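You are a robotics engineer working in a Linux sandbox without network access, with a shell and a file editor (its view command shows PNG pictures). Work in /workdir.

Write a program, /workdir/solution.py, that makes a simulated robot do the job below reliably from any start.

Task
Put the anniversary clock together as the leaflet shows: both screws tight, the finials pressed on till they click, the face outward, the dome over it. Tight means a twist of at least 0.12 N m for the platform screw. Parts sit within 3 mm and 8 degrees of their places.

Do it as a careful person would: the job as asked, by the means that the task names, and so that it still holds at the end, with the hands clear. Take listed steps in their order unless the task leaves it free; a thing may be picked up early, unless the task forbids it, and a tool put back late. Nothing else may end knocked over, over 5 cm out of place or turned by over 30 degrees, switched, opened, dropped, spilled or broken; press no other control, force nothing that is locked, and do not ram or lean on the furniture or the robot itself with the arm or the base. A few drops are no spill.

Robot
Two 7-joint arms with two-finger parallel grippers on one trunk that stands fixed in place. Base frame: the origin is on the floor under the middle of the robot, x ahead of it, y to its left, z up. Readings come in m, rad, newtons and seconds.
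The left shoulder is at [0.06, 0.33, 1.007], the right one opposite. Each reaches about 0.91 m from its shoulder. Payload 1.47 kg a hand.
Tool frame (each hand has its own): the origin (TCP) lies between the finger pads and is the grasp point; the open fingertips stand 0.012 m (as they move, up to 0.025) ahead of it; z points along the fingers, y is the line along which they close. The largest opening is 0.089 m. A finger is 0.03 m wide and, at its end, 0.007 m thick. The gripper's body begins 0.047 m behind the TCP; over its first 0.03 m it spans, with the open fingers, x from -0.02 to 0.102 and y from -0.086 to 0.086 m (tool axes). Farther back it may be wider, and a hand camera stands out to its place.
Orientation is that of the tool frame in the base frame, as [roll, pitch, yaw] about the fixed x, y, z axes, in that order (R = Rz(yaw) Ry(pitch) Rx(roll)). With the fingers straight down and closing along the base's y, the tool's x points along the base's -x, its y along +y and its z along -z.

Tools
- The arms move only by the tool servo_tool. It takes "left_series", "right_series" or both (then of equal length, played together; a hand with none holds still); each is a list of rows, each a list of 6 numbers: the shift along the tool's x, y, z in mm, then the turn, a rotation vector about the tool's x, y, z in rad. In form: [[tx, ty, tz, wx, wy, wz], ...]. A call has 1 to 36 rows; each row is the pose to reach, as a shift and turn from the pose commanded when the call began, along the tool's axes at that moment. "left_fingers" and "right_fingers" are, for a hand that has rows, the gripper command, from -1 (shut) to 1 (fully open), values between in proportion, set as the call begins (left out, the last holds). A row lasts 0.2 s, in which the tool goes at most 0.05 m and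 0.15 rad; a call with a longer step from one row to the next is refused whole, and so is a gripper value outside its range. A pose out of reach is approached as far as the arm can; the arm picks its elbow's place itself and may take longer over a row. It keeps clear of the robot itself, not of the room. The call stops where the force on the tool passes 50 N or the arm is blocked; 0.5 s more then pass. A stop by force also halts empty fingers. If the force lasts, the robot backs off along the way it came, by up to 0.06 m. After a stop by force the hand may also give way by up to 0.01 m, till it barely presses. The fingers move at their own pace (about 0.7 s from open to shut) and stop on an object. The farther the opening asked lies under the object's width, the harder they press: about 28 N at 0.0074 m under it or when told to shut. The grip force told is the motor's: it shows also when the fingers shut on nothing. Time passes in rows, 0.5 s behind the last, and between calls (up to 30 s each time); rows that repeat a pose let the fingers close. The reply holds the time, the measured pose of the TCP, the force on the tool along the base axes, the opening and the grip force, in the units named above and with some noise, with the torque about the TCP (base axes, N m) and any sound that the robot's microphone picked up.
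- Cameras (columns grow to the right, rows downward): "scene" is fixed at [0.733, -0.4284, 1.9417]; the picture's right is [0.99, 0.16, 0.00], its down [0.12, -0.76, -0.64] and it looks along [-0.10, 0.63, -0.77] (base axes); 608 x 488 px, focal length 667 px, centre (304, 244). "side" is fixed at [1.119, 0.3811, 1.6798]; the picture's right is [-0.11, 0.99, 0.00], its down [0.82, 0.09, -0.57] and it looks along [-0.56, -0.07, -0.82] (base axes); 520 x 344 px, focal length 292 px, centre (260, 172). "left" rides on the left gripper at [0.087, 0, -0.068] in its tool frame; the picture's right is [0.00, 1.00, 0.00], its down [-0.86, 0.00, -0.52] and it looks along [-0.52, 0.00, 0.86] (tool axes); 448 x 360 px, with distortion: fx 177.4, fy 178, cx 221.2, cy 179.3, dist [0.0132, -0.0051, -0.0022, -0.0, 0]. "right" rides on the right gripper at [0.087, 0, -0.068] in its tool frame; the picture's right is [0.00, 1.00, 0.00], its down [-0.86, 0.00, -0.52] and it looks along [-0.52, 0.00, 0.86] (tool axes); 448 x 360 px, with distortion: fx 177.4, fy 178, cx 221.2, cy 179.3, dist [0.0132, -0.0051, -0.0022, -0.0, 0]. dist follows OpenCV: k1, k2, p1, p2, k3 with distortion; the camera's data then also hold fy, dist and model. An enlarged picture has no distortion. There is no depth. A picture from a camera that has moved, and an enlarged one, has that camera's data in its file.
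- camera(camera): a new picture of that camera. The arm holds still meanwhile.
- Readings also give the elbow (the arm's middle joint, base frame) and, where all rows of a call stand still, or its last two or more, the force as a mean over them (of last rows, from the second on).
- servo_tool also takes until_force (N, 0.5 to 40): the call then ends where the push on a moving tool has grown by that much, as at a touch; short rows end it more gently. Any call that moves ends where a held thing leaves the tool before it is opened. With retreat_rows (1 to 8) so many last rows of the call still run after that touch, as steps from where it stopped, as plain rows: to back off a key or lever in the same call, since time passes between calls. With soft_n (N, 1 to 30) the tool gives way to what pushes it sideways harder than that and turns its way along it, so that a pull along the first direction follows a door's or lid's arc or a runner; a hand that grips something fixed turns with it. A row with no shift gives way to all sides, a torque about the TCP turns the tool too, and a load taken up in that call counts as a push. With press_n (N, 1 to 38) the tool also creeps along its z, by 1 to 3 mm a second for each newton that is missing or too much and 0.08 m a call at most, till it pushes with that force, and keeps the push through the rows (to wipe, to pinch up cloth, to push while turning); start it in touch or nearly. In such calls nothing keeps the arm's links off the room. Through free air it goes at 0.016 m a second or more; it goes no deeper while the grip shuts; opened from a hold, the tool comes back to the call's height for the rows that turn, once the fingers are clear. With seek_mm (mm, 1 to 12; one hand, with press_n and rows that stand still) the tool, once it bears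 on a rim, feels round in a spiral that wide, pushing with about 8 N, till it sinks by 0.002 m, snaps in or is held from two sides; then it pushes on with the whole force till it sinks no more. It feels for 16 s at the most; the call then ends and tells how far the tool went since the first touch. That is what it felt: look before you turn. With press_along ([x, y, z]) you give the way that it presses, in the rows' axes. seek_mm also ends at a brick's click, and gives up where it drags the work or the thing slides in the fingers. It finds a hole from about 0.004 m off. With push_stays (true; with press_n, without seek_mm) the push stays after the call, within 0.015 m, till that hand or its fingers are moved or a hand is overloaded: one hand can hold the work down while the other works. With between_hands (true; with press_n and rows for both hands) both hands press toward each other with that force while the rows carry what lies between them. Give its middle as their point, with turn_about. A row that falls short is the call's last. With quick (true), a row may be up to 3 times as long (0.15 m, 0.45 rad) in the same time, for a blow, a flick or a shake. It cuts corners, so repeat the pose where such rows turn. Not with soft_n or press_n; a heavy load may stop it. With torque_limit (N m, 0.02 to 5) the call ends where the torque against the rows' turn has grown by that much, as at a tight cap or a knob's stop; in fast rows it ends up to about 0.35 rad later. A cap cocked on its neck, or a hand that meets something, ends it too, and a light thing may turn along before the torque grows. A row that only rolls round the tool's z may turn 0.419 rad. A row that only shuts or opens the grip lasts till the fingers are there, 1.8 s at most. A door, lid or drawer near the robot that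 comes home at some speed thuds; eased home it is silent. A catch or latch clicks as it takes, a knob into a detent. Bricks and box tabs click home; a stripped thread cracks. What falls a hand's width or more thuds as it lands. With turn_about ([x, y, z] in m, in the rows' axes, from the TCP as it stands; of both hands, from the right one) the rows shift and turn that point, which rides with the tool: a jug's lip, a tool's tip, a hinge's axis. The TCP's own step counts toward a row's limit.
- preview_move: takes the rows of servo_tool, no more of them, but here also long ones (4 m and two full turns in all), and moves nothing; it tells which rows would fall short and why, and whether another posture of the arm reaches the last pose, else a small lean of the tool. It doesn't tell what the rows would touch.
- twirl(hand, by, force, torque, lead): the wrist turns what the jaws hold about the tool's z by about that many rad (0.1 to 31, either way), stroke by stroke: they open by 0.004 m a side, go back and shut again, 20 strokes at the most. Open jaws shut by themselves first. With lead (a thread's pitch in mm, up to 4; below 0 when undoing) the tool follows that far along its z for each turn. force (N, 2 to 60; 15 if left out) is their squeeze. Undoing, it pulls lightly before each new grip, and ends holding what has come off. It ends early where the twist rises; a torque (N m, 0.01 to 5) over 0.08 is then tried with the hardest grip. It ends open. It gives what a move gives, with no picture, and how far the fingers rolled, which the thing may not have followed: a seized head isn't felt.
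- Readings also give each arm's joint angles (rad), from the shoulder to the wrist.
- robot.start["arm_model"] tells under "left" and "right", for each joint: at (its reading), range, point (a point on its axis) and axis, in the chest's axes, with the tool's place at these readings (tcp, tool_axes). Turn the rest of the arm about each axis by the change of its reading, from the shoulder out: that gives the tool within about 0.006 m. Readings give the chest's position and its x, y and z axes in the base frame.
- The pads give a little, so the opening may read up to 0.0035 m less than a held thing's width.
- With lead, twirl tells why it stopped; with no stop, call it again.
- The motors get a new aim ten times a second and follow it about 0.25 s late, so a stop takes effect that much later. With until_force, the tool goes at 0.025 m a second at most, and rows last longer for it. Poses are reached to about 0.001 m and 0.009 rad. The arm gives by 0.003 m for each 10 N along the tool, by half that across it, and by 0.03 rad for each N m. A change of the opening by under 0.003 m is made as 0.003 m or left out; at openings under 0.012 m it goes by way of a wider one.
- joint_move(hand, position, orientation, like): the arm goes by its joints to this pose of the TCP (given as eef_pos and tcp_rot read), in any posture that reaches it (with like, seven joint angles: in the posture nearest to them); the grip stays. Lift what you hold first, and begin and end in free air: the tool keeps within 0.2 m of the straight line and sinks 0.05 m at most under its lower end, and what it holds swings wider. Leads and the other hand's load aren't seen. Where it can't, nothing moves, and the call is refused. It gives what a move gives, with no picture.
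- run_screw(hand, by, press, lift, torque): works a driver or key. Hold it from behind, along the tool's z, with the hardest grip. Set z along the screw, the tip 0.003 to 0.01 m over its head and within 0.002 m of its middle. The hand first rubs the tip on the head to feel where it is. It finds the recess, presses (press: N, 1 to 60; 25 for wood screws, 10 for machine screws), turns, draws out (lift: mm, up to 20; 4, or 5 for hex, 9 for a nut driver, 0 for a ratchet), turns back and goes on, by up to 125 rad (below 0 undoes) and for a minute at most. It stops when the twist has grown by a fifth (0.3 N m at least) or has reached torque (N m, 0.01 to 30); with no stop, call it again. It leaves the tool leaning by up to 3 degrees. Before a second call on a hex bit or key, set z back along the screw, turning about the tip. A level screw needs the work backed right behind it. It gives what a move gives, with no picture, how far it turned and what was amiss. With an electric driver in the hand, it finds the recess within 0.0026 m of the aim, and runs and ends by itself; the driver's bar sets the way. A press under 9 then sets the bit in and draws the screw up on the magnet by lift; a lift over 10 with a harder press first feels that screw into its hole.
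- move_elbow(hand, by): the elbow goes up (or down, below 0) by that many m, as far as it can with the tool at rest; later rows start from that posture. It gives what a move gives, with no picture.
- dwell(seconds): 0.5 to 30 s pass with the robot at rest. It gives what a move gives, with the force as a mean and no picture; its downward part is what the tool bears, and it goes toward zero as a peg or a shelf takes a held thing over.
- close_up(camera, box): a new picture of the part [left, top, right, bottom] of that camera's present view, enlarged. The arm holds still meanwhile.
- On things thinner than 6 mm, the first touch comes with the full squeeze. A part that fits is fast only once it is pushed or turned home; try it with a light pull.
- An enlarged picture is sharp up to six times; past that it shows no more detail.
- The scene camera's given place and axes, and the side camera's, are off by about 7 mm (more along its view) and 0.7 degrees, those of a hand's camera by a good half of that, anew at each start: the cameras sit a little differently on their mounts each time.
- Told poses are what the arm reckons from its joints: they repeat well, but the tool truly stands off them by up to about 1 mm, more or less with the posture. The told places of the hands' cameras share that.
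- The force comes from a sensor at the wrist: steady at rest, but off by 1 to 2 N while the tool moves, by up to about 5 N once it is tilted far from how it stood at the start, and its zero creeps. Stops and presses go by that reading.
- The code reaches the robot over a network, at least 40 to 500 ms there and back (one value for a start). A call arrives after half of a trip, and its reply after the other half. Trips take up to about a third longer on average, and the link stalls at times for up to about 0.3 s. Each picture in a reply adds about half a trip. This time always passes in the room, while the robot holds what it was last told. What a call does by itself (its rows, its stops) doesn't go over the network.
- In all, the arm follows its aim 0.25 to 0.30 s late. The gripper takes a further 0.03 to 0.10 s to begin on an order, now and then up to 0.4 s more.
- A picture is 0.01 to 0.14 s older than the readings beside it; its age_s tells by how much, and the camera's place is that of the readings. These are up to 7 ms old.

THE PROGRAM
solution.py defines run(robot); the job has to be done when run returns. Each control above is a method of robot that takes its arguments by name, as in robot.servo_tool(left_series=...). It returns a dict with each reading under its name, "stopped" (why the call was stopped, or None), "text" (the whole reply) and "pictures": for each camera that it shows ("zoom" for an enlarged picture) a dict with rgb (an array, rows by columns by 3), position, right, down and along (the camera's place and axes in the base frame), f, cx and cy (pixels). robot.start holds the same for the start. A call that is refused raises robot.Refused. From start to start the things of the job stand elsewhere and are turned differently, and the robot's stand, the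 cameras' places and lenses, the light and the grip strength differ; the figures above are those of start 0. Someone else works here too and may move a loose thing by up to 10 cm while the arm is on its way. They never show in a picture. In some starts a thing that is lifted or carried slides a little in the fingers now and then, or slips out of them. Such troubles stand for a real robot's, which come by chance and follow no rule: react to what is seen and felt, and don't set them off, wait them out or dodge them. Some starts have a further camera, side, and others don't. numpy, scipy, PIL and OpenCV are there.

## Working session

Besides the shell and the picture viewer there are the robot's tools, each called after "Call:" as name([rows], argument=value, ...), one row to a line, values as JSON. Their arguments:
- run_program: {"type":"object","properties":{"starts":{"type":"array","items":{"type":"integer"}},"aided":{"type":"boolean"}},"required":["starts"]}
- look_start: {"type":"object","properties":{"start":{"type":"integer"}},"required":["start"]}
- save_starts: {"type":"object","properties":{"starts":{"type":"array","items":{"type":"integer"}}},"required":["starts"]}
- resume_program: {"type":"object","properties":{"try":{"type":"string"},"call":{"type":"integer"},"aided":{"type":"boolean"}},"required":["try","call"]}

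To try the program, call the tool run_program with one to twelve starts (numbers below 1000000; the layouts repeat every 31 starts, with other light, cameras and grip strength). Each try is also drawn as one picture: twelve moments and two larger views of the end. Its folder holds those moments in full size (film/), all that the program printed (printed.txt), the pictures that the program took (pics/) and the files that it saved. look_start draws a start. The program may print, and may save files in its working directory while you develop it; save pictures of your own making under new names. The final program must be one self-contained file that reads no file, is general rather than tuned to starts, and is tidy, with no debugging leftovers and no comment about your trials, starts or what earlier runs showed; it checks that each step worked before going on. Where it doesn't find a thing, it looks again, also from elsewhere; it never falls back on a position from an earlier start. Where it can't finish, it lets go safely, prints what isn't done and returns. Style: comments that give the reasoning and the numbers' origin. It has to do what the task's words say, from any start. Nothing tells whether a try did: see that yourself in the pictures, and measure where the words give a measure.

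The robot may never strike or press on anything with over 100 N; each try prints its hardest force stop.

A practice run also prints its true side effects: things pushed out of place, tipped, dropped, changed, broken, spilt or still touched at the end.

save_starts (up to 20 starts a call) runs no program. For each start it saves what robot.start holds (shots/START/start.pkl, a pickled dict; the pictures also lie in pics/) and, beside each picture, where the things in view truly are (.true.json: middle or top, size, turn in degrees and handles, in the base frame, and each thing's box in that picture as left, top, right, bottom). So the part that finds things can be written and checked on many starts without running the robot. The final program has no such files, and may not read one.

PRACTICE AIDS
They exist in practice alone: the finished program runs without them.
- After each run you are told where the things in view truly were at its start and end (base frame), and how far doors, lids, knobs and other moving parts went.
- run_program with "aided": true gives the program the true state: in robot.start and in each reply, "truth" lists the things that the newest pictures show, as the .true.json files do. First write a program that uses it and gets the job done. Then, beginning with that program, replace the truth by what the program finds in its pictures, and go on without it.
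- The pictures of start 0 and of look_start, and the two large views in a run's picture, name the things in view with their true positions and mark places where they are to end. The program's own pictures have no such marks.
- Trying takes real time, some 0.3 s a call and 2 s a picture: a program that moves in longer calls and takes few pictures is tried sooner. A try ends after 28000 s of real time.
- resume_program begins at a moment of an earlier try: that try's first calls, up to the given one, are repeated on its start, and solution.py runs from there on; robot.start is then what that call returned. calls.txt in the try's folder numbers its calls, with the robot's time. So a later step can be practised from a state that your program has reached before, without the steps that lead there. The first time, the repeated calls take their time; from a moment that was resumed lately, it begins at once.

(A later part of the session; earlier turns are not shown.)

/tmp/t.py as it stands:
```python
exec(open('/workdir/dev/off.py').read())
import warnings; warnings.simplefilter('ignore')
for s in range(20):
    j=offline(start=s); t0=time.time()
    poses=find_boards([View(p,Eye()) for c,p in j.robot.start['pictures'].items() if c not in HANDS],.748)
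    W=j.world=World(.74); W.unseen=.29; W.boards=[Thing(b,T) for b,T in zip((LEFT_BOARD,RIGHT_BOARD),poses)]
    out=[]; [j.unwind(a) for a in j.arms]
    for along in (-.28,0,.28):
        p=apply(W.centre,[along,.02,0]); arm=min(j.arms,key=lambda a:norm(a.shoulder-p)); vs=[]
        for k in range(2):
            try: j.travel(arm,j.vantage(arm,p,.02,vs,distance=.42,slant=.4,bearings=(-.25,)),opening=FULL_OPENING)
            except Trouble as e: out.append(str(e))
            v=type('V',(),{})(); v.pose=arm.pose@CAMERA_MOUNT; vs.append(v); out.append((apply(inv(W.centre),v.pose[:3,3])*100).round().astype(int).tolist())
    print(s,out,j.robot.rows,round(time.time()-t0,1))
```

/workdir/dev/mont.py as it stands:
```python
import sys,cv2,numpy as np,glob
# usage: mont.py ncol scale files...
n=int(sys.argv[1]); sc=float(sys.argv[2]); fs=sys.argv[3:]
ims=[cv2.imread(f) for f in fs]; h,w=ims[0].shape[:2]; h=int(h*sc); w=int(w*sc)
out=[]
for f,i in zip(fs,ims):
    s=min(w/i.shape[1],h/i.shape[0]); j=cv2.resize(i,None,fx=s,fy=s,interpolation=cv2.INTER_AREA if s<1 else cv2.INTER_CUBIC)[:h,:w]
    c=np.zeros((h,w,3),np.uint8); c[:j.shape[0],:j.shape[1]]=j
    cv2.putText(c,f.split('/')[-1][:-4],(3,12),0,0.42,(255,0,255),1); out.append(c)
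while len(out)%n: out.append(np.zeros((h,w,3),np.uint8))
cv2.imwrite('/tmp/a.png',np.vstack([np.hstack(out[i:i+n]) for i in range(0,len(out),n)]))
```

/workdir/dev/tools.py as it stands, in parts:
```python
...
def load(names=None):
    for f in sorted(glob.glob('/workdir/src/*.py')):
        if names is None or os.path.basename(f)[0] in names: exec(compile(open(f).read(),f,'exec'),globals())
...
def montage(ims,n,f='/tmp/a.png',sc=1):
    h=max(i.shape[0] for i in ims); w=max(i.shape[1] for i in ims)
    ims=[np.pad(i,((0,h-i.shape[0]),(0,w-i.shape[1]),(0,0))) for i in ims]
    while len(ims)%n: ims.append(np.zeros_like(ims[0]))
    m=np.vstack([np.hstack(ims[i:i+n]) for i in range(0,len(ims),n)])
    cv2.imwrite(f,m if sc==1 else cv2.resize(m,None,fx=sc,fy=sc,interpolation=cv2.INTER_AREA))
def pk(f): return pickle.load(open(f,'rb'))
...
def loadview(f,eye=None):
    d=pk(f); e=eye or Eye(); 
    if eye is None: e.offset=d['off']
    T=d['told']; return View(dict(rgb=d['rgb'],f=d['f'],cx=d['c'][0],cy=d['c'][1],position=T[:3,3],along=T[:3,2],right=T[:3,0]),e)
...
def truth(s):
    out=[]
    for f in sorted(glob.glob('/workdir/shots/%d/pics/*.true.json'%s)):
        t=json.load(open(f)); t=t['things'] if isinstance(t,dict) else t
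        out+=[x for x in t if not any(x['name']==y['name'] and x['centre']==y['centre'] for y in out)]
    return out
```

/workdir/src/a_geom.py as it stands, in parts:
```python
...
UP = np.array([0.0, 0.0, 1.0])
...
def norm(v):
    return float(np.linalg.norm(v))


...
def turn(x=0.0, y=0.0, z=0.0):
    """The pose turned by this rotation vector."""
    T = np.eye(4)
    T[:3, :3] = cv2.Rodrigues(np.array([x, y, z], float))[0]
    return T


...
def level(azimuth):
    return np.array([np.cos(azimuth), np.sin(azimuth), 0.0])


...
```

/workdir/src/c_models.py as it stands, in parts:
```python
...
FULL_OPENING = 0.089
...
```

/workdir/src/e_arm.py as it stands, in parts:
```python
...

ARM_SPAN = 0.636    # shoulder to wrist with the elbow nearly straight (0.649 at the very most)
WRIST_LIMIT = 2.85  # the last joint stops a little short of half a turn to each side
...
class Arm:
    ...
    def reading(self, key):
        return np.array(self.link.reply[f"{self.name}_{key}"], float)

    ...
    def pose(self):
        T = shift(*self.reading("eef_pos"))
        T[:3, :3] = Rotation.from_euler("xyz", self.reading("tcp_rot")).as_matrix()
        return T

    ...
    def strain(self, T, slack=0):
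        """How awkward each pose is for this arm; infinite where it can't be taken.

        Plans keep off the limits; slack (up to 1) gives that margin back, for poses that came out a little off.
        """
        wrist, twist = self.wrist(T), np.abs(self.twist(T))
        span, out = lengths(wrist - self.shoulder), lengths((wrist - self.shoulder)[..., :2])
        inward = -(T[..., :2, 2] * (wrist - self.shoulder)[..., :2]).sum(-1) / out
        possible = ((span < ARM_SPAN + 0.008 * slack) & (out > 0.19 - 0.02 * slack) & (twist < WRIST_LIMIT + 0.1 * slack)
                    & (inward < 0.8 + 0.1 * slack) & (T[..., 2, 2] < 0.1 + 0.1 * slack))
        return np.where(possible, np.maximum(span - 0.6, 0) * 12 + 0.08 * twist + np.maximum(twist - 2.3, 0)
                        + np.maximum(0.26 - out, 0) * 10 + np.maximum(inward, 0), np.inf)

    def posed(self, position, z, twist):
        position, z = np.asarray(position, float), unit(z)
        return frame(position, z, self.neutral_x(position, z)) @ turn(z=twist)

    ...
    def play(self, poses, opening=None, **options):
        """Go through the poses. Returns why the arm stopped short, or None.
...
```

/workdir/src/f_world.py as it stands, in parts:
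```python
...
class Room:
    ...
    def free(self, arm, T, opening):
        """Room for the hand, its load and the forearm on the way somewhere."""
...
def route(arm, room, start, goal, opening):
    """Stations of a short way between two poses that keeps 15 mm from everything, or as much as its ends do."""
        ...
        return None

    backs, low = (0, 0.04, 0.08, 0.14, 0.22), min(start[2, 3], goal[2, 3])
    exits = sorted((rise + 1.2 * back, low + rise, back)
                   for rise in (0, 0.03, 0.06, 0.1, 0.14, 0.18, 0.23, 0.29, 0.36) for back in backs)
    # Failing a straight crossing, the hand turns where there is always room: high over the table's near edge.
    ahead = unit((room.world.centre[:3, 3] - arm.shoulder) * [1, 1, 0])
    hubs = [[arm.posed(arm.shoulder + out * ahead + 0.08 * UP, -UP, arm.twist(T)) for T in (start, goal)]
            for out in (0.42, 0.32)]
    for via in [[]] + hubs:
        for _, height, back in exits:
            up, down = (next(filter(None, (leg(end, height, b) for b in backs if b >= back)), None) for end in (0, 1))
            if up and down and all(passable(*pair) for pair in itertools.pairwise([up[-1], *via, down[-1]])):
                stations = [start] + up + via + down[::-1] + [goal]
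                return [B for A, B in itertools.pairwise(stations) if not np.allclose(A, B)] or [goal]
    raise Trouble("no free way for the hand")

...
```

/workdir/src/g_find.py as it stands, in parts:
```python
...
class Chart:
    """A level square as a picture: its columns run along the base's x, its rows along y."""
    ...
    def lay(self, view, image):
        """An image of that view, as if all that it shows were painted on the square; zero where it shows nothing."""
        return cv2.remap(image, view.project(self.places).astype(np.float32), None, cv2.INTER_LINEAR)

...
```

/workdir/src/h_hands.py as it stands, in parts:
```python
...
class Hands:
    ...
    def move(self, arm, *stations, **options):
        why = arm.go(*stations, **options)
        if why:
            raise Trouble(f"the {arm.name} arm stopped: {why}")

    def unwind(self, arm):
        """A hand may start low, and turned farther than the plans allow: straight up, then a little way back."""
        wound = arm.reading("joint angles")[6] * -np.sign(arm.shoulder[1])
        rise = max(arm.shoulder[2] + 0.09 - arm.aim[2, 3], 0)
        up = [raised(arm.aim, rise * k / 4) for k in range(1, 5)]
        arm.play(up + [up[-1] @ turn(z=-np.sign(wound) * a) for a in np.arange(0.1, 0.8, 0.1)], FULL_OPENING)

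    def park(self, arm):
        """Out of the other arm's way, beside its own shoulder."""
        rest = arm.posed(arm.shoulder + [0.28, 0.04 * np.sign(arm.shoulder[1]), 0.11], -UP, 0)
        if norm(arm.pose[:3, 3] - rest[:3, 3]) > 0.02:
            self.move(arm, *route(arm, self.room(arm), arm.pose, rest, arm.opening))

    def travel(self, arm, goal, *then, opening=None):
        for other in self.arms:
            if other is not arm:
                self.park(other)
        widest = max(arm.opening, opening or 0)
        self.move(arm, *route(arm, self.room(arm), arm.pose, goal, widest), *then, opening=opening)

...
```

Call:
run_program(starts=[0,1,2,3,4,7,10,14], aided=true)

```text
start 0: the program ran to its end; ended at 62 s after 82 calls; force stops 0; side effects: none; picture: runs/036_start0/film.png
truly, at the start (base frame, m): clock base middle [0.452, 0.395, 0.788], turned -159.0 degrees; pendulum middle [0.405, 0.609, 0.779], turned -142.0 degrees; pendulum weight middle [0.136, 0.75, 0.748], turned -90.0 degrees; pendulum weight middle [0.159, 0.628, 0.756], turned 125.0 degrees; pendulum weight middle [0.317, 0.529, 0.756], turned 62.0 degrees; pendulum weight middle [0.244, 0.596, 0.756], turned 95.0 degrees; pillar middle [0.205, 0.719, 0.781], turned -42.0 degrees; pillar middle [0.25, 0.679, 0.781], turned -42.0 degrees; platform middle [0.398, 0.774, 0.752], turned -13.0 degrees; clock movement middle [0.753, 0.24, 0.769], turned 140.0 degrees; clock face middle [0.398, 0.688, 0.776], turned -42.0 degrees; clear dome middle [0.877, 0.322, 0.843], turned 105.0 degrees; platform screw middle [0.802, 0.119, 0.744], turned 11.0 degrees; finial middle [0.759, 0.169, 0.754], turned -30.0 degrees; finial middle [0.714, 0.206, 0.754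], turned 15.0 degrees; pendulum board middle [0.286, 0.674, 0.751], turned -42.0 degrees
truly, at the end (base frame, m): clock base middle [0.452, 0.395, 0.788], turned -159.0 degrees; pendulum middle [0.405, 0.609, 0.779], turned -142.0 degrees; pendulum weight middle [0.136, 0.75, 0.748], turned -90.0 degrees; pendulum weight middle [0.159, 0.628, 0.756], turned 125.0 degrees; pendulum weight middle [0.317, 0.529, 0.756], turned 62.0 degrees; pendulum weight middle [0.244, 0.596, 0.756], turned 95.0 degrees; pillar middle [0.205, 0.719, 0.781], turned -42.0 degrees; pillar middle [0.25, 0.679, 0.781], turned -42.0 degrees; platform middle [0.398, 0.774, 0.752], turned -13.0 degrees; clock movement middle [0.753, 0.24, 0.769], turned 140.0 degrees; clock face middle [0.398, 0.688, 0.776], turned -42.0 degrees; clear dome middle [0.877, 0.322, 0.843], turned 105.0 degrees; platform screw middle [0.802, 0.119, 0.744], turned 11.0 degrees; finial middle [0.759, 0.169, 0.754], turned -30.0 degrees; finial middle [0.714, 0.206, 0.754], turned 15.0 degrees; stubby screwdriver middle [0.618, 0.247, 0.764], turned -51.0 degrees
t 95

start 1: the program crashed; ended at 43 s after 48 calls; force stops 0; side effects: pressed on fireplace with the arm or base; picture: runs/036_start1/film.png
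truly, at the start (base frame, m): clock base middle [0.605, 0.03, 0.788], turned 75.0 degrees; pendulum middle [0.699, 0.225, 0.771], turned -103.0 degrees; pendulum weight middle [0.554, 0.402, 0.756], turned 38.0 degrees; pendulum weight middle [0.556, 0.458, 0.756], turned -72.0 degrees; pendulum weight middle [0.644, 0.371, 0.756], turned -66.0 degrees; pendulum weight middle [0.685, 0.451, 0.756], turned -96.0 degrees; pillar middle [0.66, 0.48, 0.781], turned -90.0 degrees; pillar middle [0.66, 0.42, 0.781], turned -90.0 degrees; platform middle [0.751, 0.485, 0.762], turned -68.0 degrees; clock movement middle [0.659, -0.34, 0.769], turned 31.0 degrees; clock face middle [0.765, 0.315, 0.776], turned -90.0 degrees; clear dome middle [0.721, -0.163, 0.845], turned -113.0 degrees; platform screw middle [0.58, -0.229, 0.752], turned 109.0 degrees; platform screw middle [0.539, -0.291, 0.744], turned 162.0 degrees; finial middle [0.8, -0.317, 0.754], turned -61.0 degrees; finial middle [0.868, -0.168, 0.746], turned 114.0 degrees
truly, at the end (base frame, m): clock base middle [0.605, 0.03, 0.788], turned 75.0 degrees; pendulum middle [0.699, 0.225, 0.771], turned -103.0 degrees; pendulum weight middle [0.554, 0.402, 0.756], turned 38.0 degrees; pendulum weight middle [0.556, 0.458, 0.756], turned -72.0 degrees; pendulum weight middle [0.644, 0.371, 0.756], turned -66.0 degrees; pendulum weight middle [0.685, 0.451, 0.756], turned -96.0 degrees; pillar middle [0.66, 0.48, 0.781], turned -90.0 degrees; pillar middle [0.66, 0.42, 0.781], turned -90.0 degrees; platform middle [0.751, 0.485, 0.762], turned -68.0 degrees; clock movement middle [0.659, -0.34, 0.769], turned 31.0 degrees; clock face middle [0.765, 0.315, 0.776], turned -90.0 degrees; clear dome middle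 [0.721, -0.163, 0.845], turned -113.0 degrees; platform screw middle [0.58, -0.229, 0.752], turned 109.0 degrees; platform screw middle [0.539, -0.291, 0.744], turned 162.0 degrees; finial middle [0.8, -0.317, 0.754], turned -61.0 degrees; finial middle [0.868, -0.168, 0.746], turned 114.0 degrees
   #48 servo_tool heard None stopped stopped in row 15 (left hand): the arm was blocked (forearm on something outside); the commanded pose is now the measured one
Traceback (most recent call last):
  File "solution.py", line 1714, in run
    j.travel(arm,j.vantage(arm,p,.02,vs,distance=.42,slant=.4,bearings=(-.25,)),opening=FULL_OPENING)
    ~~~~~~~~^^^^^^^^^^^^^^^^^^^^^^^^^^^^^^^^^^^^^^^^^^^^^^^^^^^^^^^^^^^^^^^^^^^^^^^^^^^^^^^^^^^^^^^^^
  File "solution.py", line 1186, in travel
    self.park(other)
    ~~~~~~~~~^^^^^^^
  File "solution.py", line 1181, in park
    self.move(arm, *route(arm, self.room(arm), arm.pose, rest, arm.opening))
    ~~~~~~~~~^^^^^^^^^^^^^^^^^^^^^^^^^^^^^^^^^^^^^^^^^^^^^^^^^^^^^^^^^^^^^^^
  File "solution.py", line 1168, in move
    raise Trouble(f"the {arm.name} arm stopped: {why}")
<run_path>.Trouble: the left arm stopped: stopped in row 15 (left hand): the arm was blocked (forearm on something outside); the commanded pose is now the measured one

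start 2: the program ran to its end; ended at 92 s after 96 calls; force stops 0; side effects: none; picture: runs/036_start2/film.png
truly, at the start (base frame, m): clock base middle [0.605, 0.125, 0.788], turned -167.0 degrees; pendulum middle [0.798, 0.242, 0.771], turned 49.0 degrees; pendulum weight middle [0.608, 0.402, 0.756], turned 30.0 degrees; pendulum weight middle [0.548, 0.302, 0.756], turned 14.0 degrees; pendulum weight middle [0.671, 0.522, 0.756], turned -28.0 degrees; pendulum weight middle [0.56, 0.435, 0.756], turned -85.0 degrees; pillar middle [0.681, 0.485, 0.781], turned -104.0 degrees; pillar middle [0.667, 0.427, 0.781], turned -104.0 degrees; platform middle [0.768, 0.385, 0.764], turned -160.0 degrees; clock movement middle [0.646, -0.249, 0.769], turned -172.0 degrees; clock face middle [0.744, 0.3, 0.776], turned -104.0 degrees; clear dome middle [0.786, -0.238, 0.845], turned -4.0 degrees; platform screw middle [0.689, -0.109, 0.752], turned 61.0 degrees; platform screw middle [0.579, -0.091, 0.744], turned 170.0 degrees; finial middle [0.664, -0.326, 0.754], turned 1.0 degrees; finial middle [0.596, -0.222, 0.754], turned 2.0 degrees
truly, at the end (base frame, m): clock base middle [0.605, 0.125, 0.788], turned -167.0 degrees; pendulum middle [0.798, 0.242, 0.771], turned 49.0 degrees; pendulum weight middle [0.608, 0.402, 0.756], turned 30.0 degrees; pendulum weight middle [0.548, 0.302, 0.756], turned 14.0 degrees; pendulum weight middle [0.671, 0.522, 0.756], turned -28.0 degrees; pendulum weight middle [0.56, 0.435, 0.756], turned -85.0 degrees; pillar middle [0.681, 0.485, 0.781], turned -104.0 degrees; pillar middle [0.667, 0.427, 0.781], turned -104.0 degrees; platform middle [0.768, 0.385, 0.764], turned -160.0 degrees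; clock movement middle [0.646, -0.249, 0.769], turned -172.0 degrees; clock face middle [0.744, 0.3, 0.776], turned -104.0 degrees; clear dome middle [0.786, -0.238, 0.845], turned -4.0 degrees; platform screw middle [0.689, -0.109, 0.752], turned 61.0 degrees; platform screw middle [0.579, -0.091, 0.744], turned 170.0 degrees; finial middle [0.664, -0.326, 0.754], turned 1.0 degrees; finial middle [0.596, -0.222, 0.754], turned 2.0 degrees
t 122

start 3: the program ran to its end; ended at 102 s after 95 calls; force stops 0; side effects: none; picture: runs/036_start3/film.png
truly, at the start (base frame, m): clock base middle [0.602, 0.036, 0.788], turned 95.0 degrees; pendulum middle [0.716, 0.316, 0.778], turned -89.0 degrees; pendulum weight middle [0.628, 0.452, 0.756], turned 88.0 degrees; pendulum weight middle [0.536, 0.377, 0.748], turned -177.0 degrees; pendulum weight middle [0.643, 0.51, 0.756], turned 87.0 degrees; pendulum weight middle [0.621, 0.344, 0.756], turned 115.0 degrees; pillar middle [0.66, 0.48, 0.781], turned -90.0 degrees; pillar middle [0.66, 0.42, 0.781], turned -90.0 degrees; platform middle [0.762, 0.474, 0.764], turned 139.0 degrees; clock movement middle [0.731, -0.342, 0.769], turned -12.0 degrees; clock face middle [0.765, 0.315, 0.776], turned -90.0 degrees; clear dome middle [0.766, -0.178, 0.845], turned 151.0 degrees; platform screw middle [0.576, -0.088, 0.752], turned -141.0 degrees; platform screw middle [0.58, -0.312, 0.752], turned 108.0 degrees; finial middle [0.757, -0.297, 0.754], turned 97.0 degrees; finial middle [0.644, -0.245, 0.754], turned -58.0 degrees
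truly, at the end (base frame, m): clock base middle [0.602, 0.036, 0.788], turned 95.0 degrees; pendulum middle [0.716, 0.316, 0.778], turned -89.0 degrees; pendulum weight middle [0.628, 0.452, 0.756], turned 88.0 degrees; pendulum weight middle [0.536, 0.377, 0.748], turned -177.0 degrees; pendulum weight middle [0.643, 0.51, 0.756], turned 87.0 degrees; pendulum weight middle [0.621, 0.344, 0.756], turned 115.0 degrees; pillar middle [0.66, 0.48, 0.781], turned -90.0 degrees; pillar middle [0.66, 0.42, 0.781], turned -90.0 degrees; platform middle [0.762, 0.474, 0.764], turned 139.0 degrees; clock movement middle [0.731, -0.342, 0.769], turned -12.0 degrees; clock face middle [0.765, 0.315, 0.776], turned -90.0 degrees; clear dome middle [0.766, -0.178, 0.845], turned 151.0 degrees; platform screw middle [0.576, -0.088, 0.752], turned -141.0 degrees; platform screw middle [0.58, -0.312, 0.752], turned 108.0 degrees; finial middle [0.757, -0.297, 0.754], turned 97.0 degrees; finial middle [0.644, -0.245, 0.754], turned -58.0 degrees
t 123

start 4: the program ran to its end; ended at 100 s after 96 calls; force stops 0; side effects: none; picture: runs/036_start4/film.png
truly, at the start (base frame, m): clock base middle [0.669, 0.175, 0.788], turned 78.0 degrees; pendulum middle [0.657, 0.439, 0.778], turned 103.0 degrees; pendulum weight middle [0.569, 0.639, 0.748], turned -36.0 degrees; pendulum weight middle [0.554, 0.465, 0.756], turned 30.0 degrees; pendulum weight middle [0.598, 0.596, 0.756], turned -27.0 degrees; pendulum weight middle [0.541, 0.43, 0.748], turned 111.0 degrees; pillar middle [0.66, 0.58, 0.781], turned -90.0 degrees; pillar middle [0.66, 0.52, 0.781], turned -90.0 degrees; platform middle [0.77, 0.559, 0.764], turned -81.0 degrees; clock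 movement middle [0.597, -0.233, 0.769], turned -84.0 degrees; clock face middle [0.765, 0.415, 0.776], turned -90.0 degrees; clear dome middle [0.77, -0.112, 0.845], turned -82.0 degrees; platform screw middle [0.671, -0.247, 0.752], turned -120.0 degrees; finial middle [0.596, -0.128, 0.754], turned -3.0 degrees; finial middle [0.653, -0.209, 0.754], turned 55.0 degrees; stubby screwdriver middle [0.555, -0.055, 0.764], turned -89.0 degrees
truly, at the end (base frame, m): clock base middle [0.669, 0.175, 0.788], turned 78.0 degrees; pendulum middle [0.657, 0.439, 0.778], turned 103.0 degrees; pendulum weight middle [0.569, 0.639, 0.748], turned -36.0 degrees; pendulum weight middle [0.554, 0.465, 0.756], turned 30.0 degrees; pendulum weight middle [0.598, 0.596, 0.756], turned -27.0 degrees; pendulum weight middle [0.541, 0.43, 0.748], turned 111.0 degrees; pillar middle [0.66, 0.58, 0.781], turned -90.0 degrees; pillar middle [0.66, 0.52, 0.781], turned -90.0 degrees; platform middle [0.77, 0.559, 0.764], turned -81.0 degrees; clock movement middle [0.597, -0.233, 0.769], turned -84.0 degrees; clock face middle [0.765, 0.415, 0.776], turned -90.0 degrees; clear dome middle [0.77, -0.112, 0.845], turned -82.0 degrees; platform screw middle [0.671, -0.247, 0.752], turned -120.0 degrees; finial middle [0.596, -0.128, 0.754], turned -3.0 degrees; finial middle [0.653, -0.209, 0.754], turned 55.0 degrees; stubby screwdriver middle [0.555, -0.055, 0.764], turned -89.0 degrees
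t 127

start 7: the program ran to its end; ended at 96 s after 96 calls; force stops 0; side effects: none; picture: runs/036_start7/film.png
truly, at the start (base frame, m): clock base middle [0.654, 0.115, 0.788], turned -79.0 degrees; pendulum middle [0.676, 0.352, 0.779], turned 163.0 degrees; pendulum weight middle [0.524, 0.266, 0.748], turned 88.0 degrees; pendulum weight middle [0.625, 0.475, 0.756], turned 34.0 degrees; pendulum weight middle [0.553, 0.365, 0.756], turned 3.0 degrees; pendulum weight middle [0.541, 0.426, 0.748], turned -158.0 degrees; pillar middle [0.66, 0.48, 0.781], turned -90.0 degrees; pillar middle [0.66, 0.42, 0.781], turned -90.0 degrees; platform middle [0.808, 0.384, 0.754], turned -173.0 degrees; clock movement middle [0.655, -0.196, 0.769], turned 9.0 degrees; clock face middle [0.765, 0.315, 0.776], turned -90.0 degrees; clear dome middle [0.849, -0.274, 0.841], turned -4.0 degrees; platform screw middle [0.757, -0.149, 0.752], turned -94.0 degrees; platform screw middle [0.587, -0.105, 0.744], turned 34.0 degrees; finial middle [0.696, -0.297, 0.754], turned -129.0 degrees; finial middle [0.591, -0.33, 0.754], turned 161.0 degrees
truly, at the end (base frame, m): clock base middle [0.654, 0.115, 0.788], turned -79.0 degrees; pendulum middle [0.676, 0.352, 0.779], turned 163.0 degrees; pendulum weight middle [0.524, 0.266, 0.748], turned 88.0 degrees; pendulum weight middle [0.625, 0.475, 0.756], turned 34.0 degrees; pendulum weight middle [0.553, 0.365, 0.756], turned 3.0 degrees; pendulum weight middle [0.541, 0.426, 0.748], turned -158.0 degrees; pillar middle [0.66, 0.48, 0.781], turned -90.0 degrees; pillar middle [0.66, 0.42, 0.781], turned -90.0 degrees; platform middle [0.808, 0.384, 0.754], turned -173.0 degrees; clock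 movement middle [0.655, -0.196, 0.769], turned 9.0 degrees; clock face middle [0.765, 0.315, 0.776], turned -90.0 degrees; clear dome middle [0.849, -0.274, 0.841], turned -4.0 degrees; platform screw middle [0.757, -0.149, 0.752], turned -94.0 degrees; platform screw middle [0.587, -0.105, 0.744], turned 34.0 degrees; finial middle [0.696, -0.297, 0.754], turned -129.0 degrees; finial middle [0.591, -0.33, 0.754], turned 161.0 degrees
t 121

start 10: the program ran to its end; ended at 112 s after 95 calls; force stops 0; side effects: none; picture: runs/036_start10/film.png
truly, at the start (base frame, m): clock base middle [0.597, 0.064, 0.788], turned -109.0 degrees; pendulum middle [0.699, 0.258, 0.779], turned 80.0 degrees; pendulum weight middle [0.569, 0.24, 0.748], turned -85.0 degrees; pendulum weight middle [0.558, 0.389, 0.756], turned 5.0 degrees; pendulum weight middle [0.575, 0.295, 0.756], turned -134.0 degrees; pendulum weight middle [0.688, 0.495, 0.756], turned -180.0 degrees; pillar middle [0.66, 0.48, 0.781], turned -90.0 degrees; pillar middle [0.66, 0.42, 0.781], turned -90.0 degrees; platform middle [0.691, 0.341, 0.758], turned 151.0 degrees; clock movement middle [0.858, -0.238, 0.761], turned 114.0 degrees; clock face middle [0.765, 0.315, 0.776], turned -90.0 degrees; clear dome middle [0.722, -0.182, 0.845], turned -91.0 degrees; platform screw middle [0.668, -0.074, 0.745], turned 74.0 degrees; platform screw middle [0.678, -0.346, 0.752], turned -124.0 degrees; finial middle [0.775, -0.273, 0.754], turned 172.0 degrees; finial middle [0.689, -0.297, 0.754], turned 3.0 degrees
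truly, at the end (base frame, m): clock base middle [0.597, 0.064, 0.788], turned -109.0 degrees; pendulum middle [0.699, 0.258, 0.779], turned 80.0 degrees; pendulum weight middle [0.569, 0.24, 0.748], turned -85.0 degrees; pendulum weight middle [0.558, 0.389, 0.756], turned 5.0 degrees; pendulum weight middle [0.575, 0.295, 0.756], turned -134.0 degrees; pendulum weight middle [0.688, 0.495, 0.756], turned -180.0 degrees; pillar middle [0.66, 0.48, 0.781], turned -90.0 degrees; pillar middle [0.66, 0.42, 0.781], turned -90.0 degrees; platform middle [0.691, 0.341, 0.758], turned 151.0 degrees; clock movement middle [0.858, -0.238, 0.761], turned 114.0 degrees; clock face middle [0.765, 0.315, 0.776], turned -90.0 degrees; clear dome middle [0.722, -0.182, 0.845], turned -91.0 degrees; platform screw middle [0.668, -0.074, 0.745], turned 74.0 degrees; platform screw middle [0.678, -0.346, 0.752], turned -124.0 degrees; finial middle [0.775, -0.273, 0.754], turned 172.0 degrees; finial middle [0.689, -0.297, 0.754], turned 3.0 degrees
t 127

start 14: the program ran to its end; ended at 87 s after 96 calls; force stops 0; side effects: none; picture: runs/036_start14/film.png
truly, at the start (base frame, m): clock base middle [0.642, 0.1, 0.788], turned -12.0 degrees; pendulum middle [0.702, 0.231, 0.771], turned 69.0 degrees; pendulum weight middle [0.625, 0.534, 0.748], turned 126.0 degrees; pendulum weight middle [0.539, 0.53, 0.748], turned 69.0 degrees; pendulum weight middle [0.692, 0.521, 0.756], turned -101.0 degrees; pillar middle [0.66, 0.48, 0.781], turned -90.0 degrees; pillar middle [0.66, 0.42, 0.781], turned -90.0 degrees; platform middle [0.824, 0.472, 0.753], turned 160.0 degrees; clock movement middle [0.868, -0.211, 0.761], turned 28.0 degrees;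 clock face middle [0.765, 0.315, 0.776], turned -90.0 degrees; clear dome middle [0.686, -0.177, 0.845], turned -89.0 degrees; platform screw middle [0.542, -0.167, 0.744], turned 100.0 degrees; platform screw middle [0.537, -0.211, 0.744], turned -136.0 degrees; finial middle [0.744, -0.323, 0.754], turned 22.0 degrees; finial middle [0.687, -0.306, 0.754], turned -169.0 degrees; stubby screwdriver middle [0.59, -0.16, 0.764], turned -90.0 degrees
truly, at the end (base frame, m): clock base middle [0.642, 0.1, 0.788], turned -12.0 degrees; pendulum middle [0.702, 0.231, 0.771], turned 69.0 degrees; pendulum weight middle [0.625, 0.534, 0.748], turned 126.0 degrees; pendulum weight middle [0.613, 0.388, 0.756], turned -133.0 degrees; pillar middle [0.66, 0.48, 0.781], turned -90.0 degrees; pillar middle [0.66, 0.42, 0.781], turned -90.0 degrees; platform middle [0.824, 0.472, 0.753], turned 160.0 degrees; clock movement middle [0.868, -0.211, 0.761], turned 28.0 degrees; clock face middle [0.765, 0.315, 0.776], turned -90.0 degrees; clear dome middle [0.686, -0.177, 0.845], turned -89.0 degrees; platform screw middle [0.542, -0.167, 0.744], turned 100.0 degrees; platform screw middle [0.537, -0.211, 0.744], turned -136.0 degrees; finial middle [0.744, -0.323, 0.754], turned 22.0 degrees; finial middle [0.687, -0.306, 0.754], turned -169.0 degrees; stubby screwdriver middle [0.59, -0.16, 0.764], turned -90.0 degrees; pendulum board middle [0.68, 0.39, 0.751], turned -90.0 degrees
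t 116
```

View /workdir/runs/036_start1/film.png

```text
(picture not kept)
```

```bash
cd /workdir && tail -12 runs/036_start1/calls.txt | cut -c1-250; ls runs/036_start1 runs/036_start1/film; python - <<'E'
import pickle,numpy as np
s=pickle.load(open('shots/1/start.pkl','rb'))
np.set_printoptions(precision=3,suppress=True)
for h in('left','right'):
    m=s['arm_model'][h]
    print(h, m if not isinstance(m,dict) else {k:v for k,v in m.items()})
E
```

```text
37 34.4 s servo_tool
38 34.5 s close_up
39 34.7 s close_up
40 34.9 s close_up
41 35.1 s close_up
42 35.3 s close_up
43 35.5 s close_up
44 35.7 s close_up
45 35.9 s close_up
46 36.1 s close_up
47 36.5 s camera
48 43.3 s servo_tool
runs/036_start1:
calls.txt
film
film.png
pan0.pkl
pan1.pkl
pan2.pkl
pan3.pkl
pics
printed.txt
solution.py

runs/036_start1/film:
00_0s.png
01_6s.png
02_6s.png
03_11s.png
04_17s.png
05_23s.png
06_23s.png
07_29s.png
08_34s.png
09_43s.png
10_43s.png
11_43s.png
left {'at': [0.64315, -0.38764, -0.26005, 2.05443, -0.09809, 1.46433, -2.72952], 'range': [[-3.05433, 3.05433], [-2.02458, 2.05949], [-3.05433, 3.05433], [-0.05236, 3.15905], [-3.05433, 3.05433], [-1.65806, 3.10669], [-3.05433, 3.05433]], 'point': [[0.06, 0.33, 0.0], [0.06, 0.33, 0.0], [-0.0286, 0.3964, 0.2713], [0.0171, 0.379, 0.2904], [0.3397, 0.2462, 0.3304], [0.3397, 0.2462, 0.3304], [0.4093, 0.2159, 0.2334]], 'axis': [[0.0, 0.0, -1.0], [0.5998, 0.8002, 0.0], [0.3024, -0.2267, -0.9258], [0.3891, 0.916, -0.0972], [-0.911, 0.3983, 0.1071], [0.4007, 0.9162, 0.0002], [0.0006, -0.0005, 1.0]], 'slides': [False, False, False, False, False, False, False], 'tcp': [0.4092, 0.2159, 0.0836], 'tool_axes': [[-1.0, 0.0002, 0.0006], [0.0002, 1.0, 0.0005], [-0.0006, 0.0005, -1.0]]}
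right {'at': [1.51617, -0.35064, -0.90775, 1.99177, -0.28047, 1.37741, -2.44695], 'range': [[-3.05433, 3.05433], [-2.02458, 2.05949], [-3.05433, 3.05433], [-0.05236, 3.15905], [-3.05433, 3.05433], [-1.65806, 3.10669], [-3.05433, 3.05433]], 'point': [[0.06, -0.33, 0.0], [0.06, -0.33, 0.0], [0.0545, -0.4305, 0.2752], [0.0975, -0.4025, 0.2863], [0.3805, -0.1948, 0.294], [0.3805, -0.1948, 0.294], [0.4391, -0.1462, 0.1972]], 'axis': [[0.0, 0.0, 1.0], [-0.9985, 0.0546, 0.0], [-0.0188, -0.343, 0.9391], [-0.5742, 0.7726, 0.2707], [0.7547, 0.6278, -0.1908], [-0.6397, 0.7687, -0.001], [0.0017, 0.0002, -1.0]], 'slides': [False, False, False, False, False, False, False], 'tcp': [0.4394, -0.1461, 0.0474], 'tool_axes': [[-1.0, 0.0006, -0.0017], [0.0006, 1.0, 0.0002], [0.0017, 0.0002, -1.0]]}
```

```bash
cd /workdir && cp solution.py /tmp/sol_e2.py && cat > solution.py <<'E'
import numpy as np
def run(robot):
    r=robot.start
    print({k:np.round(v,3).tolist() for k,v in r.items() if k.startswith('left') and ('joint' in k or 'elbow' in k or 'pos' in k or 'rot' in k)})
    for c in ('left','right','scene'): robot.camera(camera=c)
E
```

```text
(no output)
```

Call:
resume_program(try="runs/036_start1", call=48)

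```text
start 1: the program ran to its end; ended at 44 s after 3 calls; force stops 0; side effects: pressed on fireplace with the arm or base; picture: runs/037_start1/film.png
truly, at the start (base frame, m): clock base middle [0.605, 0.03, 0.788], turned 75.0 degrees; pendulum middle [0.699, 0.225, 0.771], turned -103.0 degrees; pendulum weight middle [0.554, 0.402, 0.756], turned 38.0 degrees; pendulum weight middle [0.556, 0.458, 0.756], turned -72.0 degrees; pendulum weight middle [0.644, 0.371, 0.756], turned -66.0 degrees; pendulum weight middle [0.685, 0.451, 0.756], turned -96.0 degrees; pillar middle [0.66, 0.48, 0.781], turned -90.0 degrees; pillar middle [0.66, 0.42, 0.781], turned -90.0 degrees; platform middle [0.751, 0.485, 0.762], turned -68.0 degrees; clock movement middle [0.659, -0.34, 0.769], turned 31.0 degrees; clock face middle [0.765, 0.315, 0.776], turned -90.0 degrees; clear dome middle [0.721, -0.163, 0.845], turned -113.0 degrees; platform screw middle [0.58, -0.229, 0.752], turned 109.0 degrees; platform screw middle [0.539, -0.291, 0.744], turned 162.0 degrees; finial middle [0.8, -0.317, 0.754], turned -61.0 degrees; finial middle [0.868, -0.168, 0.746], turned 114.0 degrees
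truly, at the end (base frame, m): clock base middle [0.605, 0.03, 0.788], turned 75.0 degrees; pendulum middle [0.699, 0.225, 0.771], turned -103.0 degrees; pendulum weight middle [0.554, 0.402, 0.756], turned 38.0 degrees; pendulum weight middle [0.556, 0.458, 0.756], turned -72.0 degrees; pendulum weight middle [0.644, 0.371, 0.756], turned -66.0 degrees; pendulum weight middle [0.685, 0.451, 0.756], turned -96.0 degrees; pillar middle [0.66, 0.48, 0.781], turned -90.0 degrees; pillar middle [0.66, 0.42, 0.781], turned -90.0 degrees; platform middle [0.751, 0.485, 0.762], turned -68.0 degrees; clock movement middle [0.659, -0.34, 0.769], turned 31.0 degrees; clock face middle [0.765, 0.315, 0.776], turned -90.0 degrees; clear dome middle [0.721, -0.163, 0.845], turned -113.0 degrees; platform screw middle [0.58, -0.229, 0.752], turned 109.0 degrees; platform screw middle [0.539, -0.291, 0.744], turned 162.0 degrees; finial middle [0.8, -0.317, 0.754], turned -61.0 degrees; finial middle [0.868, -0.168, 0.746], turned 114.0 degrees
{'left_eef_pos': [0.378, 0.301, 1.12], 'left_tcp_rot': [-3.124, -0.088, -0.145], 'left_joint angles': [0.438, -0.613, -0.223, 2.154, -0.155, 1.504, 0.11], 'left_elbow': [-0.05, 0.394, 1.276], "left joints allow a turn about the tool's z of": [4.363, -4.538]}
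```

```bash
cd /workdir && ls runs/037_start1/pics shots/1/pics; python dev/mont.py 3 0.9 runs/037_start1/pics/*.png shots/1/pics/*.png; cat shots/1/pics/000_scene.json | head -c 600
```

```text
runs/037_start1/pics:
057_left.json
057_left.png
058_right.json
058_right.png
059_scene.json
059_scene.png

shots/1/pics:
000_left.json
000_left.png
000_left.true.json
000_right.json
000_right.png
000_right.true.json
000_scene.json
000_scene.png
000_scene.true.json
000_side.json
000_side.png
000_side.true.json
{"position": [0.5119, -0.6451, 1.515], "right": [0.9932, -0.1162, 0.0], "down": [-0.0829, -0.7085, -0.7008], "along": [0.0815, 0.696, -0.7134], "f": 482.5, "cx": 304.0, "cy": 244.0, "age_s": 0.122}
```

View /tmp/a.png

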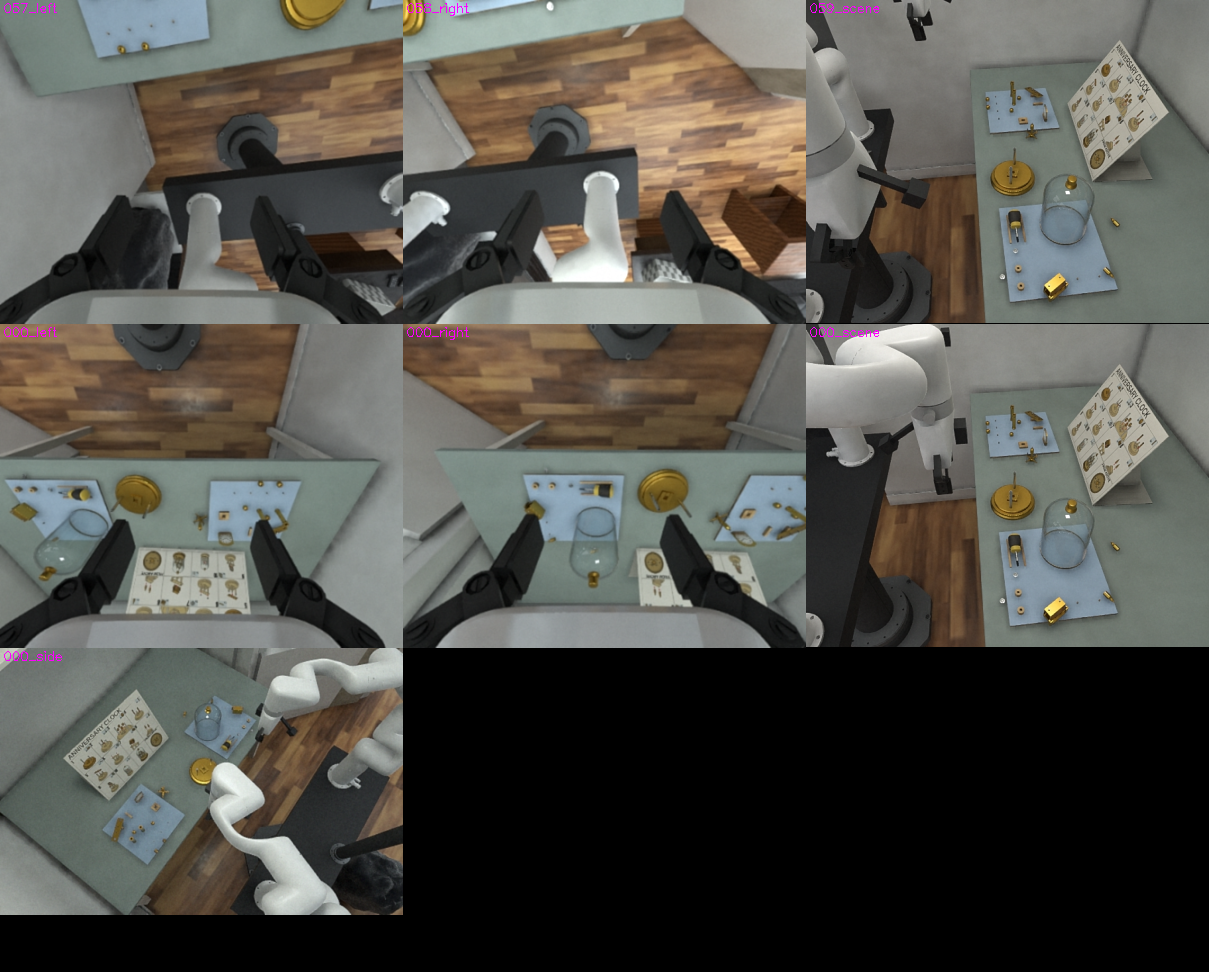

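```bash
cd /workdir && python - <<'E'
p='src/e_arm.py'; s=open(p).read()
s=s.replace('''        possible = ((span < ARM_SPAN + 0.008 * slack) & (out > 0.19 - 0.02 * slack) & (twist < WRIST_LIMIT + 0.1 * slack)
                    & (inward < 0.8 + 0.1 * slack) & (T[..., 2, 2] < 0.1 + 0.1 * slack))
''','''        # The room behind the robot is out of sight and may be tight, so the elbow stays over the robot's own stand.
        bend = np.arccos(np.clip((UPPER_ARM ** 2 + span ** 2 - FOREARM ** 2) / (2 * UPPER_ARM * span), -1, 1))
        back = -UPPER_ARM * np.cos(np.arctan2((wrist - self.shoulder)[..., 2], out) + bend)
        possible = ((span < ARM_SPAN + 0.008 * slack) & (out > 0.19 - 0.02 * slack) & (twist < WRIST_LIMIT + 0.1 * slack)
                    & (inward < 0.8 + 0.1 * slack) & (T[..., 2, 2] < 0.1 + 0.1 * slack) & (back < 0.035 + 0.03 * slack))
''')
s=s.replace('''ARM_SPAN = 0.636 ''','''UPPER_ARM, FOREARM = 0.298, 0.351
ARM_SPAN = 0.636 ''')
open(p,'w').write(s)
p='src/h_hands.py'; s=open(p).read()
a=s.index('    def unwind'); b=s.index('    def travel')
s=s[:a]+'''    def unwind(self, arm):
        """A hand may start turned farther than the plans allow: turn it a little way back."""
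        wound = arm.reading("joint angles")[6] * -np.sign(arm.shoulder[1])
        arm.play([arm.aim @ turn(z=-np.sign(wound) * a) for a in np.arange(0.1, 0.8, 0.1)], FULL_OPENING)

    def park(self, arm):
        """Out of the other arm's way: above everything, and as far to its own side as the walls allow."""
        room, side = self.room(arm), np.sign(arm.shoulder[1])
        rests = [arm.posed(arm.shoulder + 0.43 * level(side * bearing) + 0.07 * UP, -UP, 0) for bearing in (0.2, 0, -0.2)]
        if all(norm(arm.pose[:3, 3] - rest[:3, 3]) > 0.02 for rest in rests):
            rest = max(rests, key=lambda T: min(room.free(arm, T, arm.opening), 0.015))
            self.move(arm, *route(arm, room, arm.pose, rest, arm.opening))

'''+s[b:]
open(p,'w').write(s)
p='src/f_world.py'; s=open(p).read()
s=s.replace("for out in (0.42, 0.32)]","for out in (0.46, 0.39)]")
open(p,'w').write(s)
E
python /tmp/t.py | cut -c1-200 | head -8; python - <<'E'
exec(open('/workdir/dev/tools.py').read()); load()
ims=[pk('/workdir/runs/036_start2/pan%d.pkl'%k)['rgb'][:,:,::-1] for k in range(6)]
montage(ims,3,sc=.48)
E
```

```text
0 [[-29, 14, 40], [0, -6, 44], [-8, 13, 40], [22, -9, 46], [21, 11, 40], [33, -26, 44]] 117 0.6
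1 [[-17, 8, 40], [-49, -8, 47], [-10, 6, 40], [18, -20, 44], [16, 5, 40], [46, -10, 48]] 150 0.7
2 [[-17, 8, 40], [-49, -7, 47], [-10, 6, 40], [18, -20, 44], [34, 4, 41], [6, -16, 44]] 141 0.6
3 [[-17, 8, 40], [-49, -8, 47], [-10, 6, 40], [18, -20, 44], [16, 5, 40], [46, -10, 48]] 149 0.7
4 [[-18, 10, 40], [-45, -14, 47], [-10, 10, 40], [18, -12, 47], [34, 6, 41], [11, -21, 44]] 127 0.7
5 [[-17, 8, 40], [-49, -7, 47], [-10, 6, 40], [18, -20, 44], [16, 5, 40], [46, -10, 48]] 150 0.6
6 [[-17, 8, 40], [-49, -7, 47], [-10, 6, 40], [18, -20, 44], [34, 4, 41], [6, -16, 44]] 139 0.6
7 [[-17, 8, 40], [-49, -7, 47], [-10, 6, 40], [18, -20, 44], [16, 5, 40], [52, -8, 46]] 150 0.6
```

View /tmp/a.png

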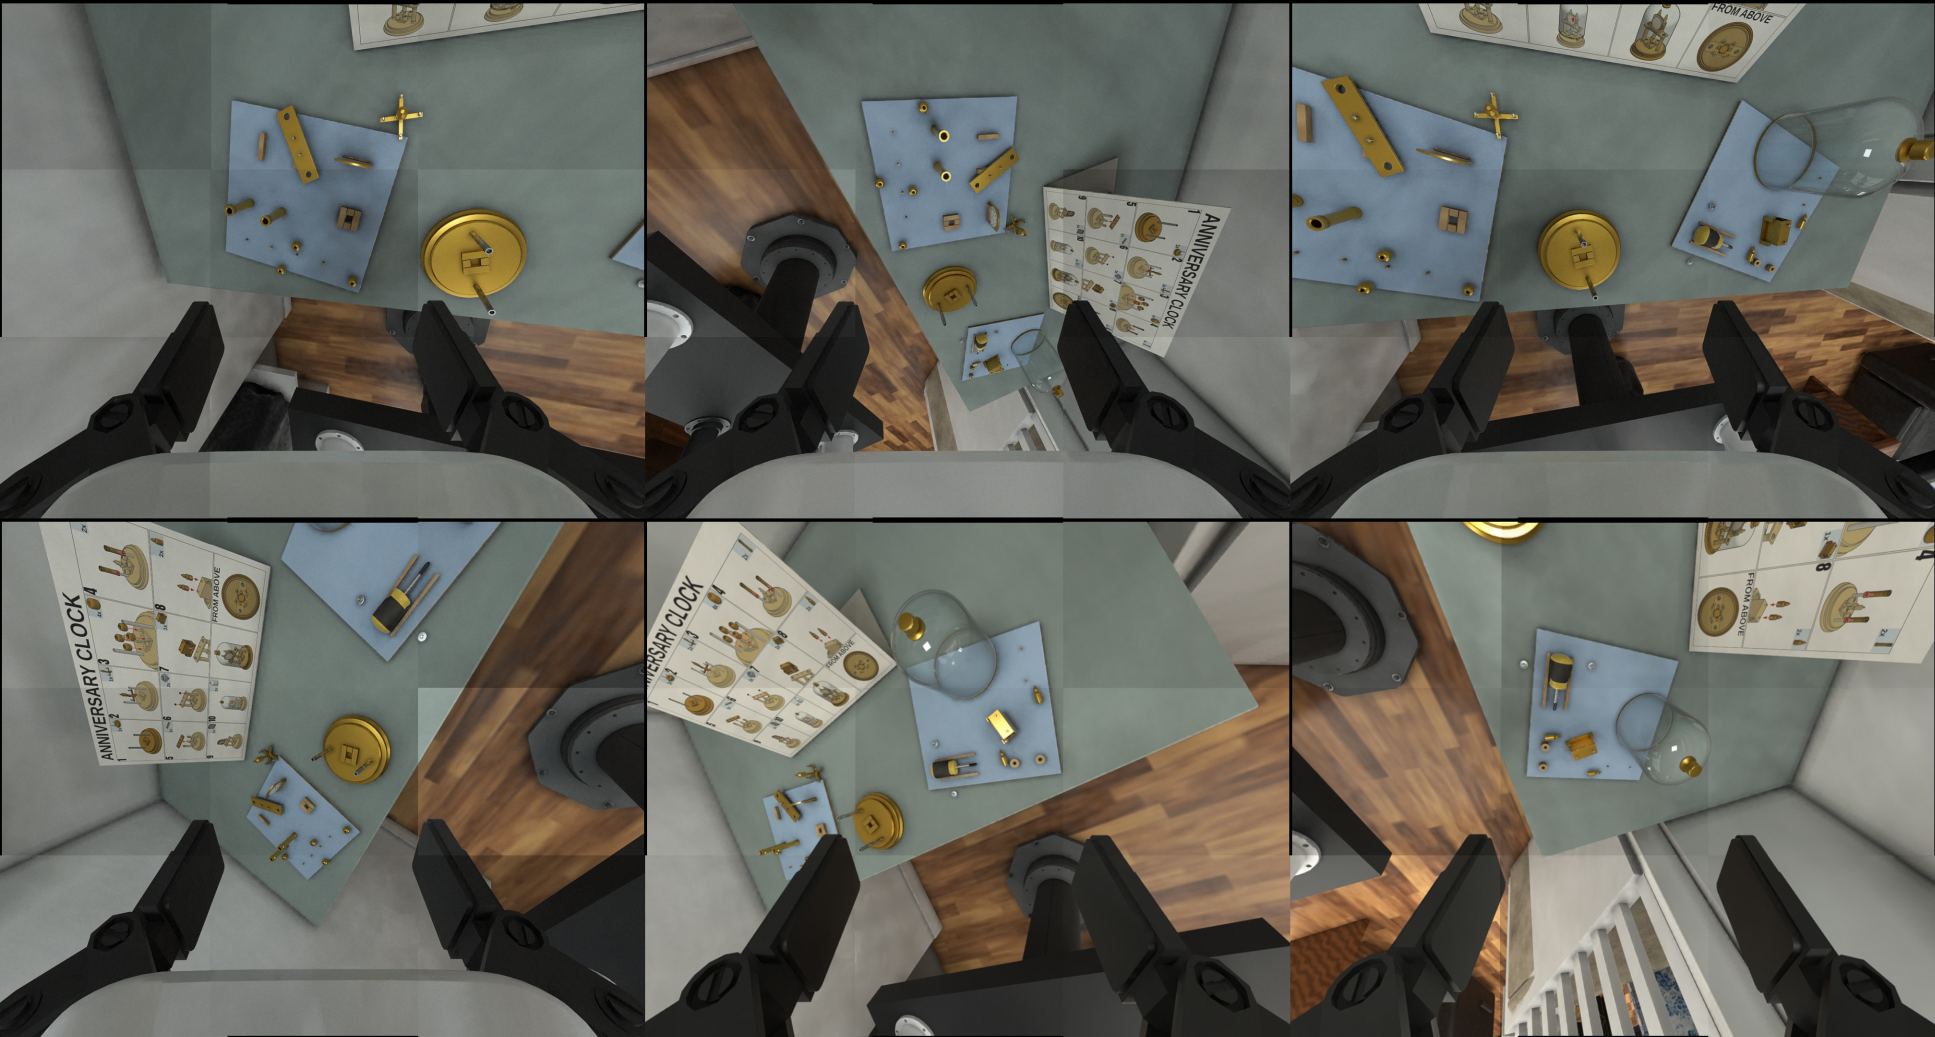

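```bash
cd /workdir && cat > /tmp/t3.py <<'E'
exec(open('/workdir/dev/tools.py').read()); load()
ims=[]
for s,k in((2,5),(7,4),(10,4),(14,4),(0,4),(3,4)):
    v=loadview('/workdir/runs/036_start%d/pan%d.pkl'%(s,k)); d=pk('/workdir/runs/036_start%d/pan%d.pkl'%(s,k))
    c=Chart(d['boards'][1][:3,3],.2,.00075)
    ims.append(c.lay(v,v.rgb)[:,:,::-1])
montage(ims,3)
E
python /tmp/t3.py
```

```text
(no output)
```

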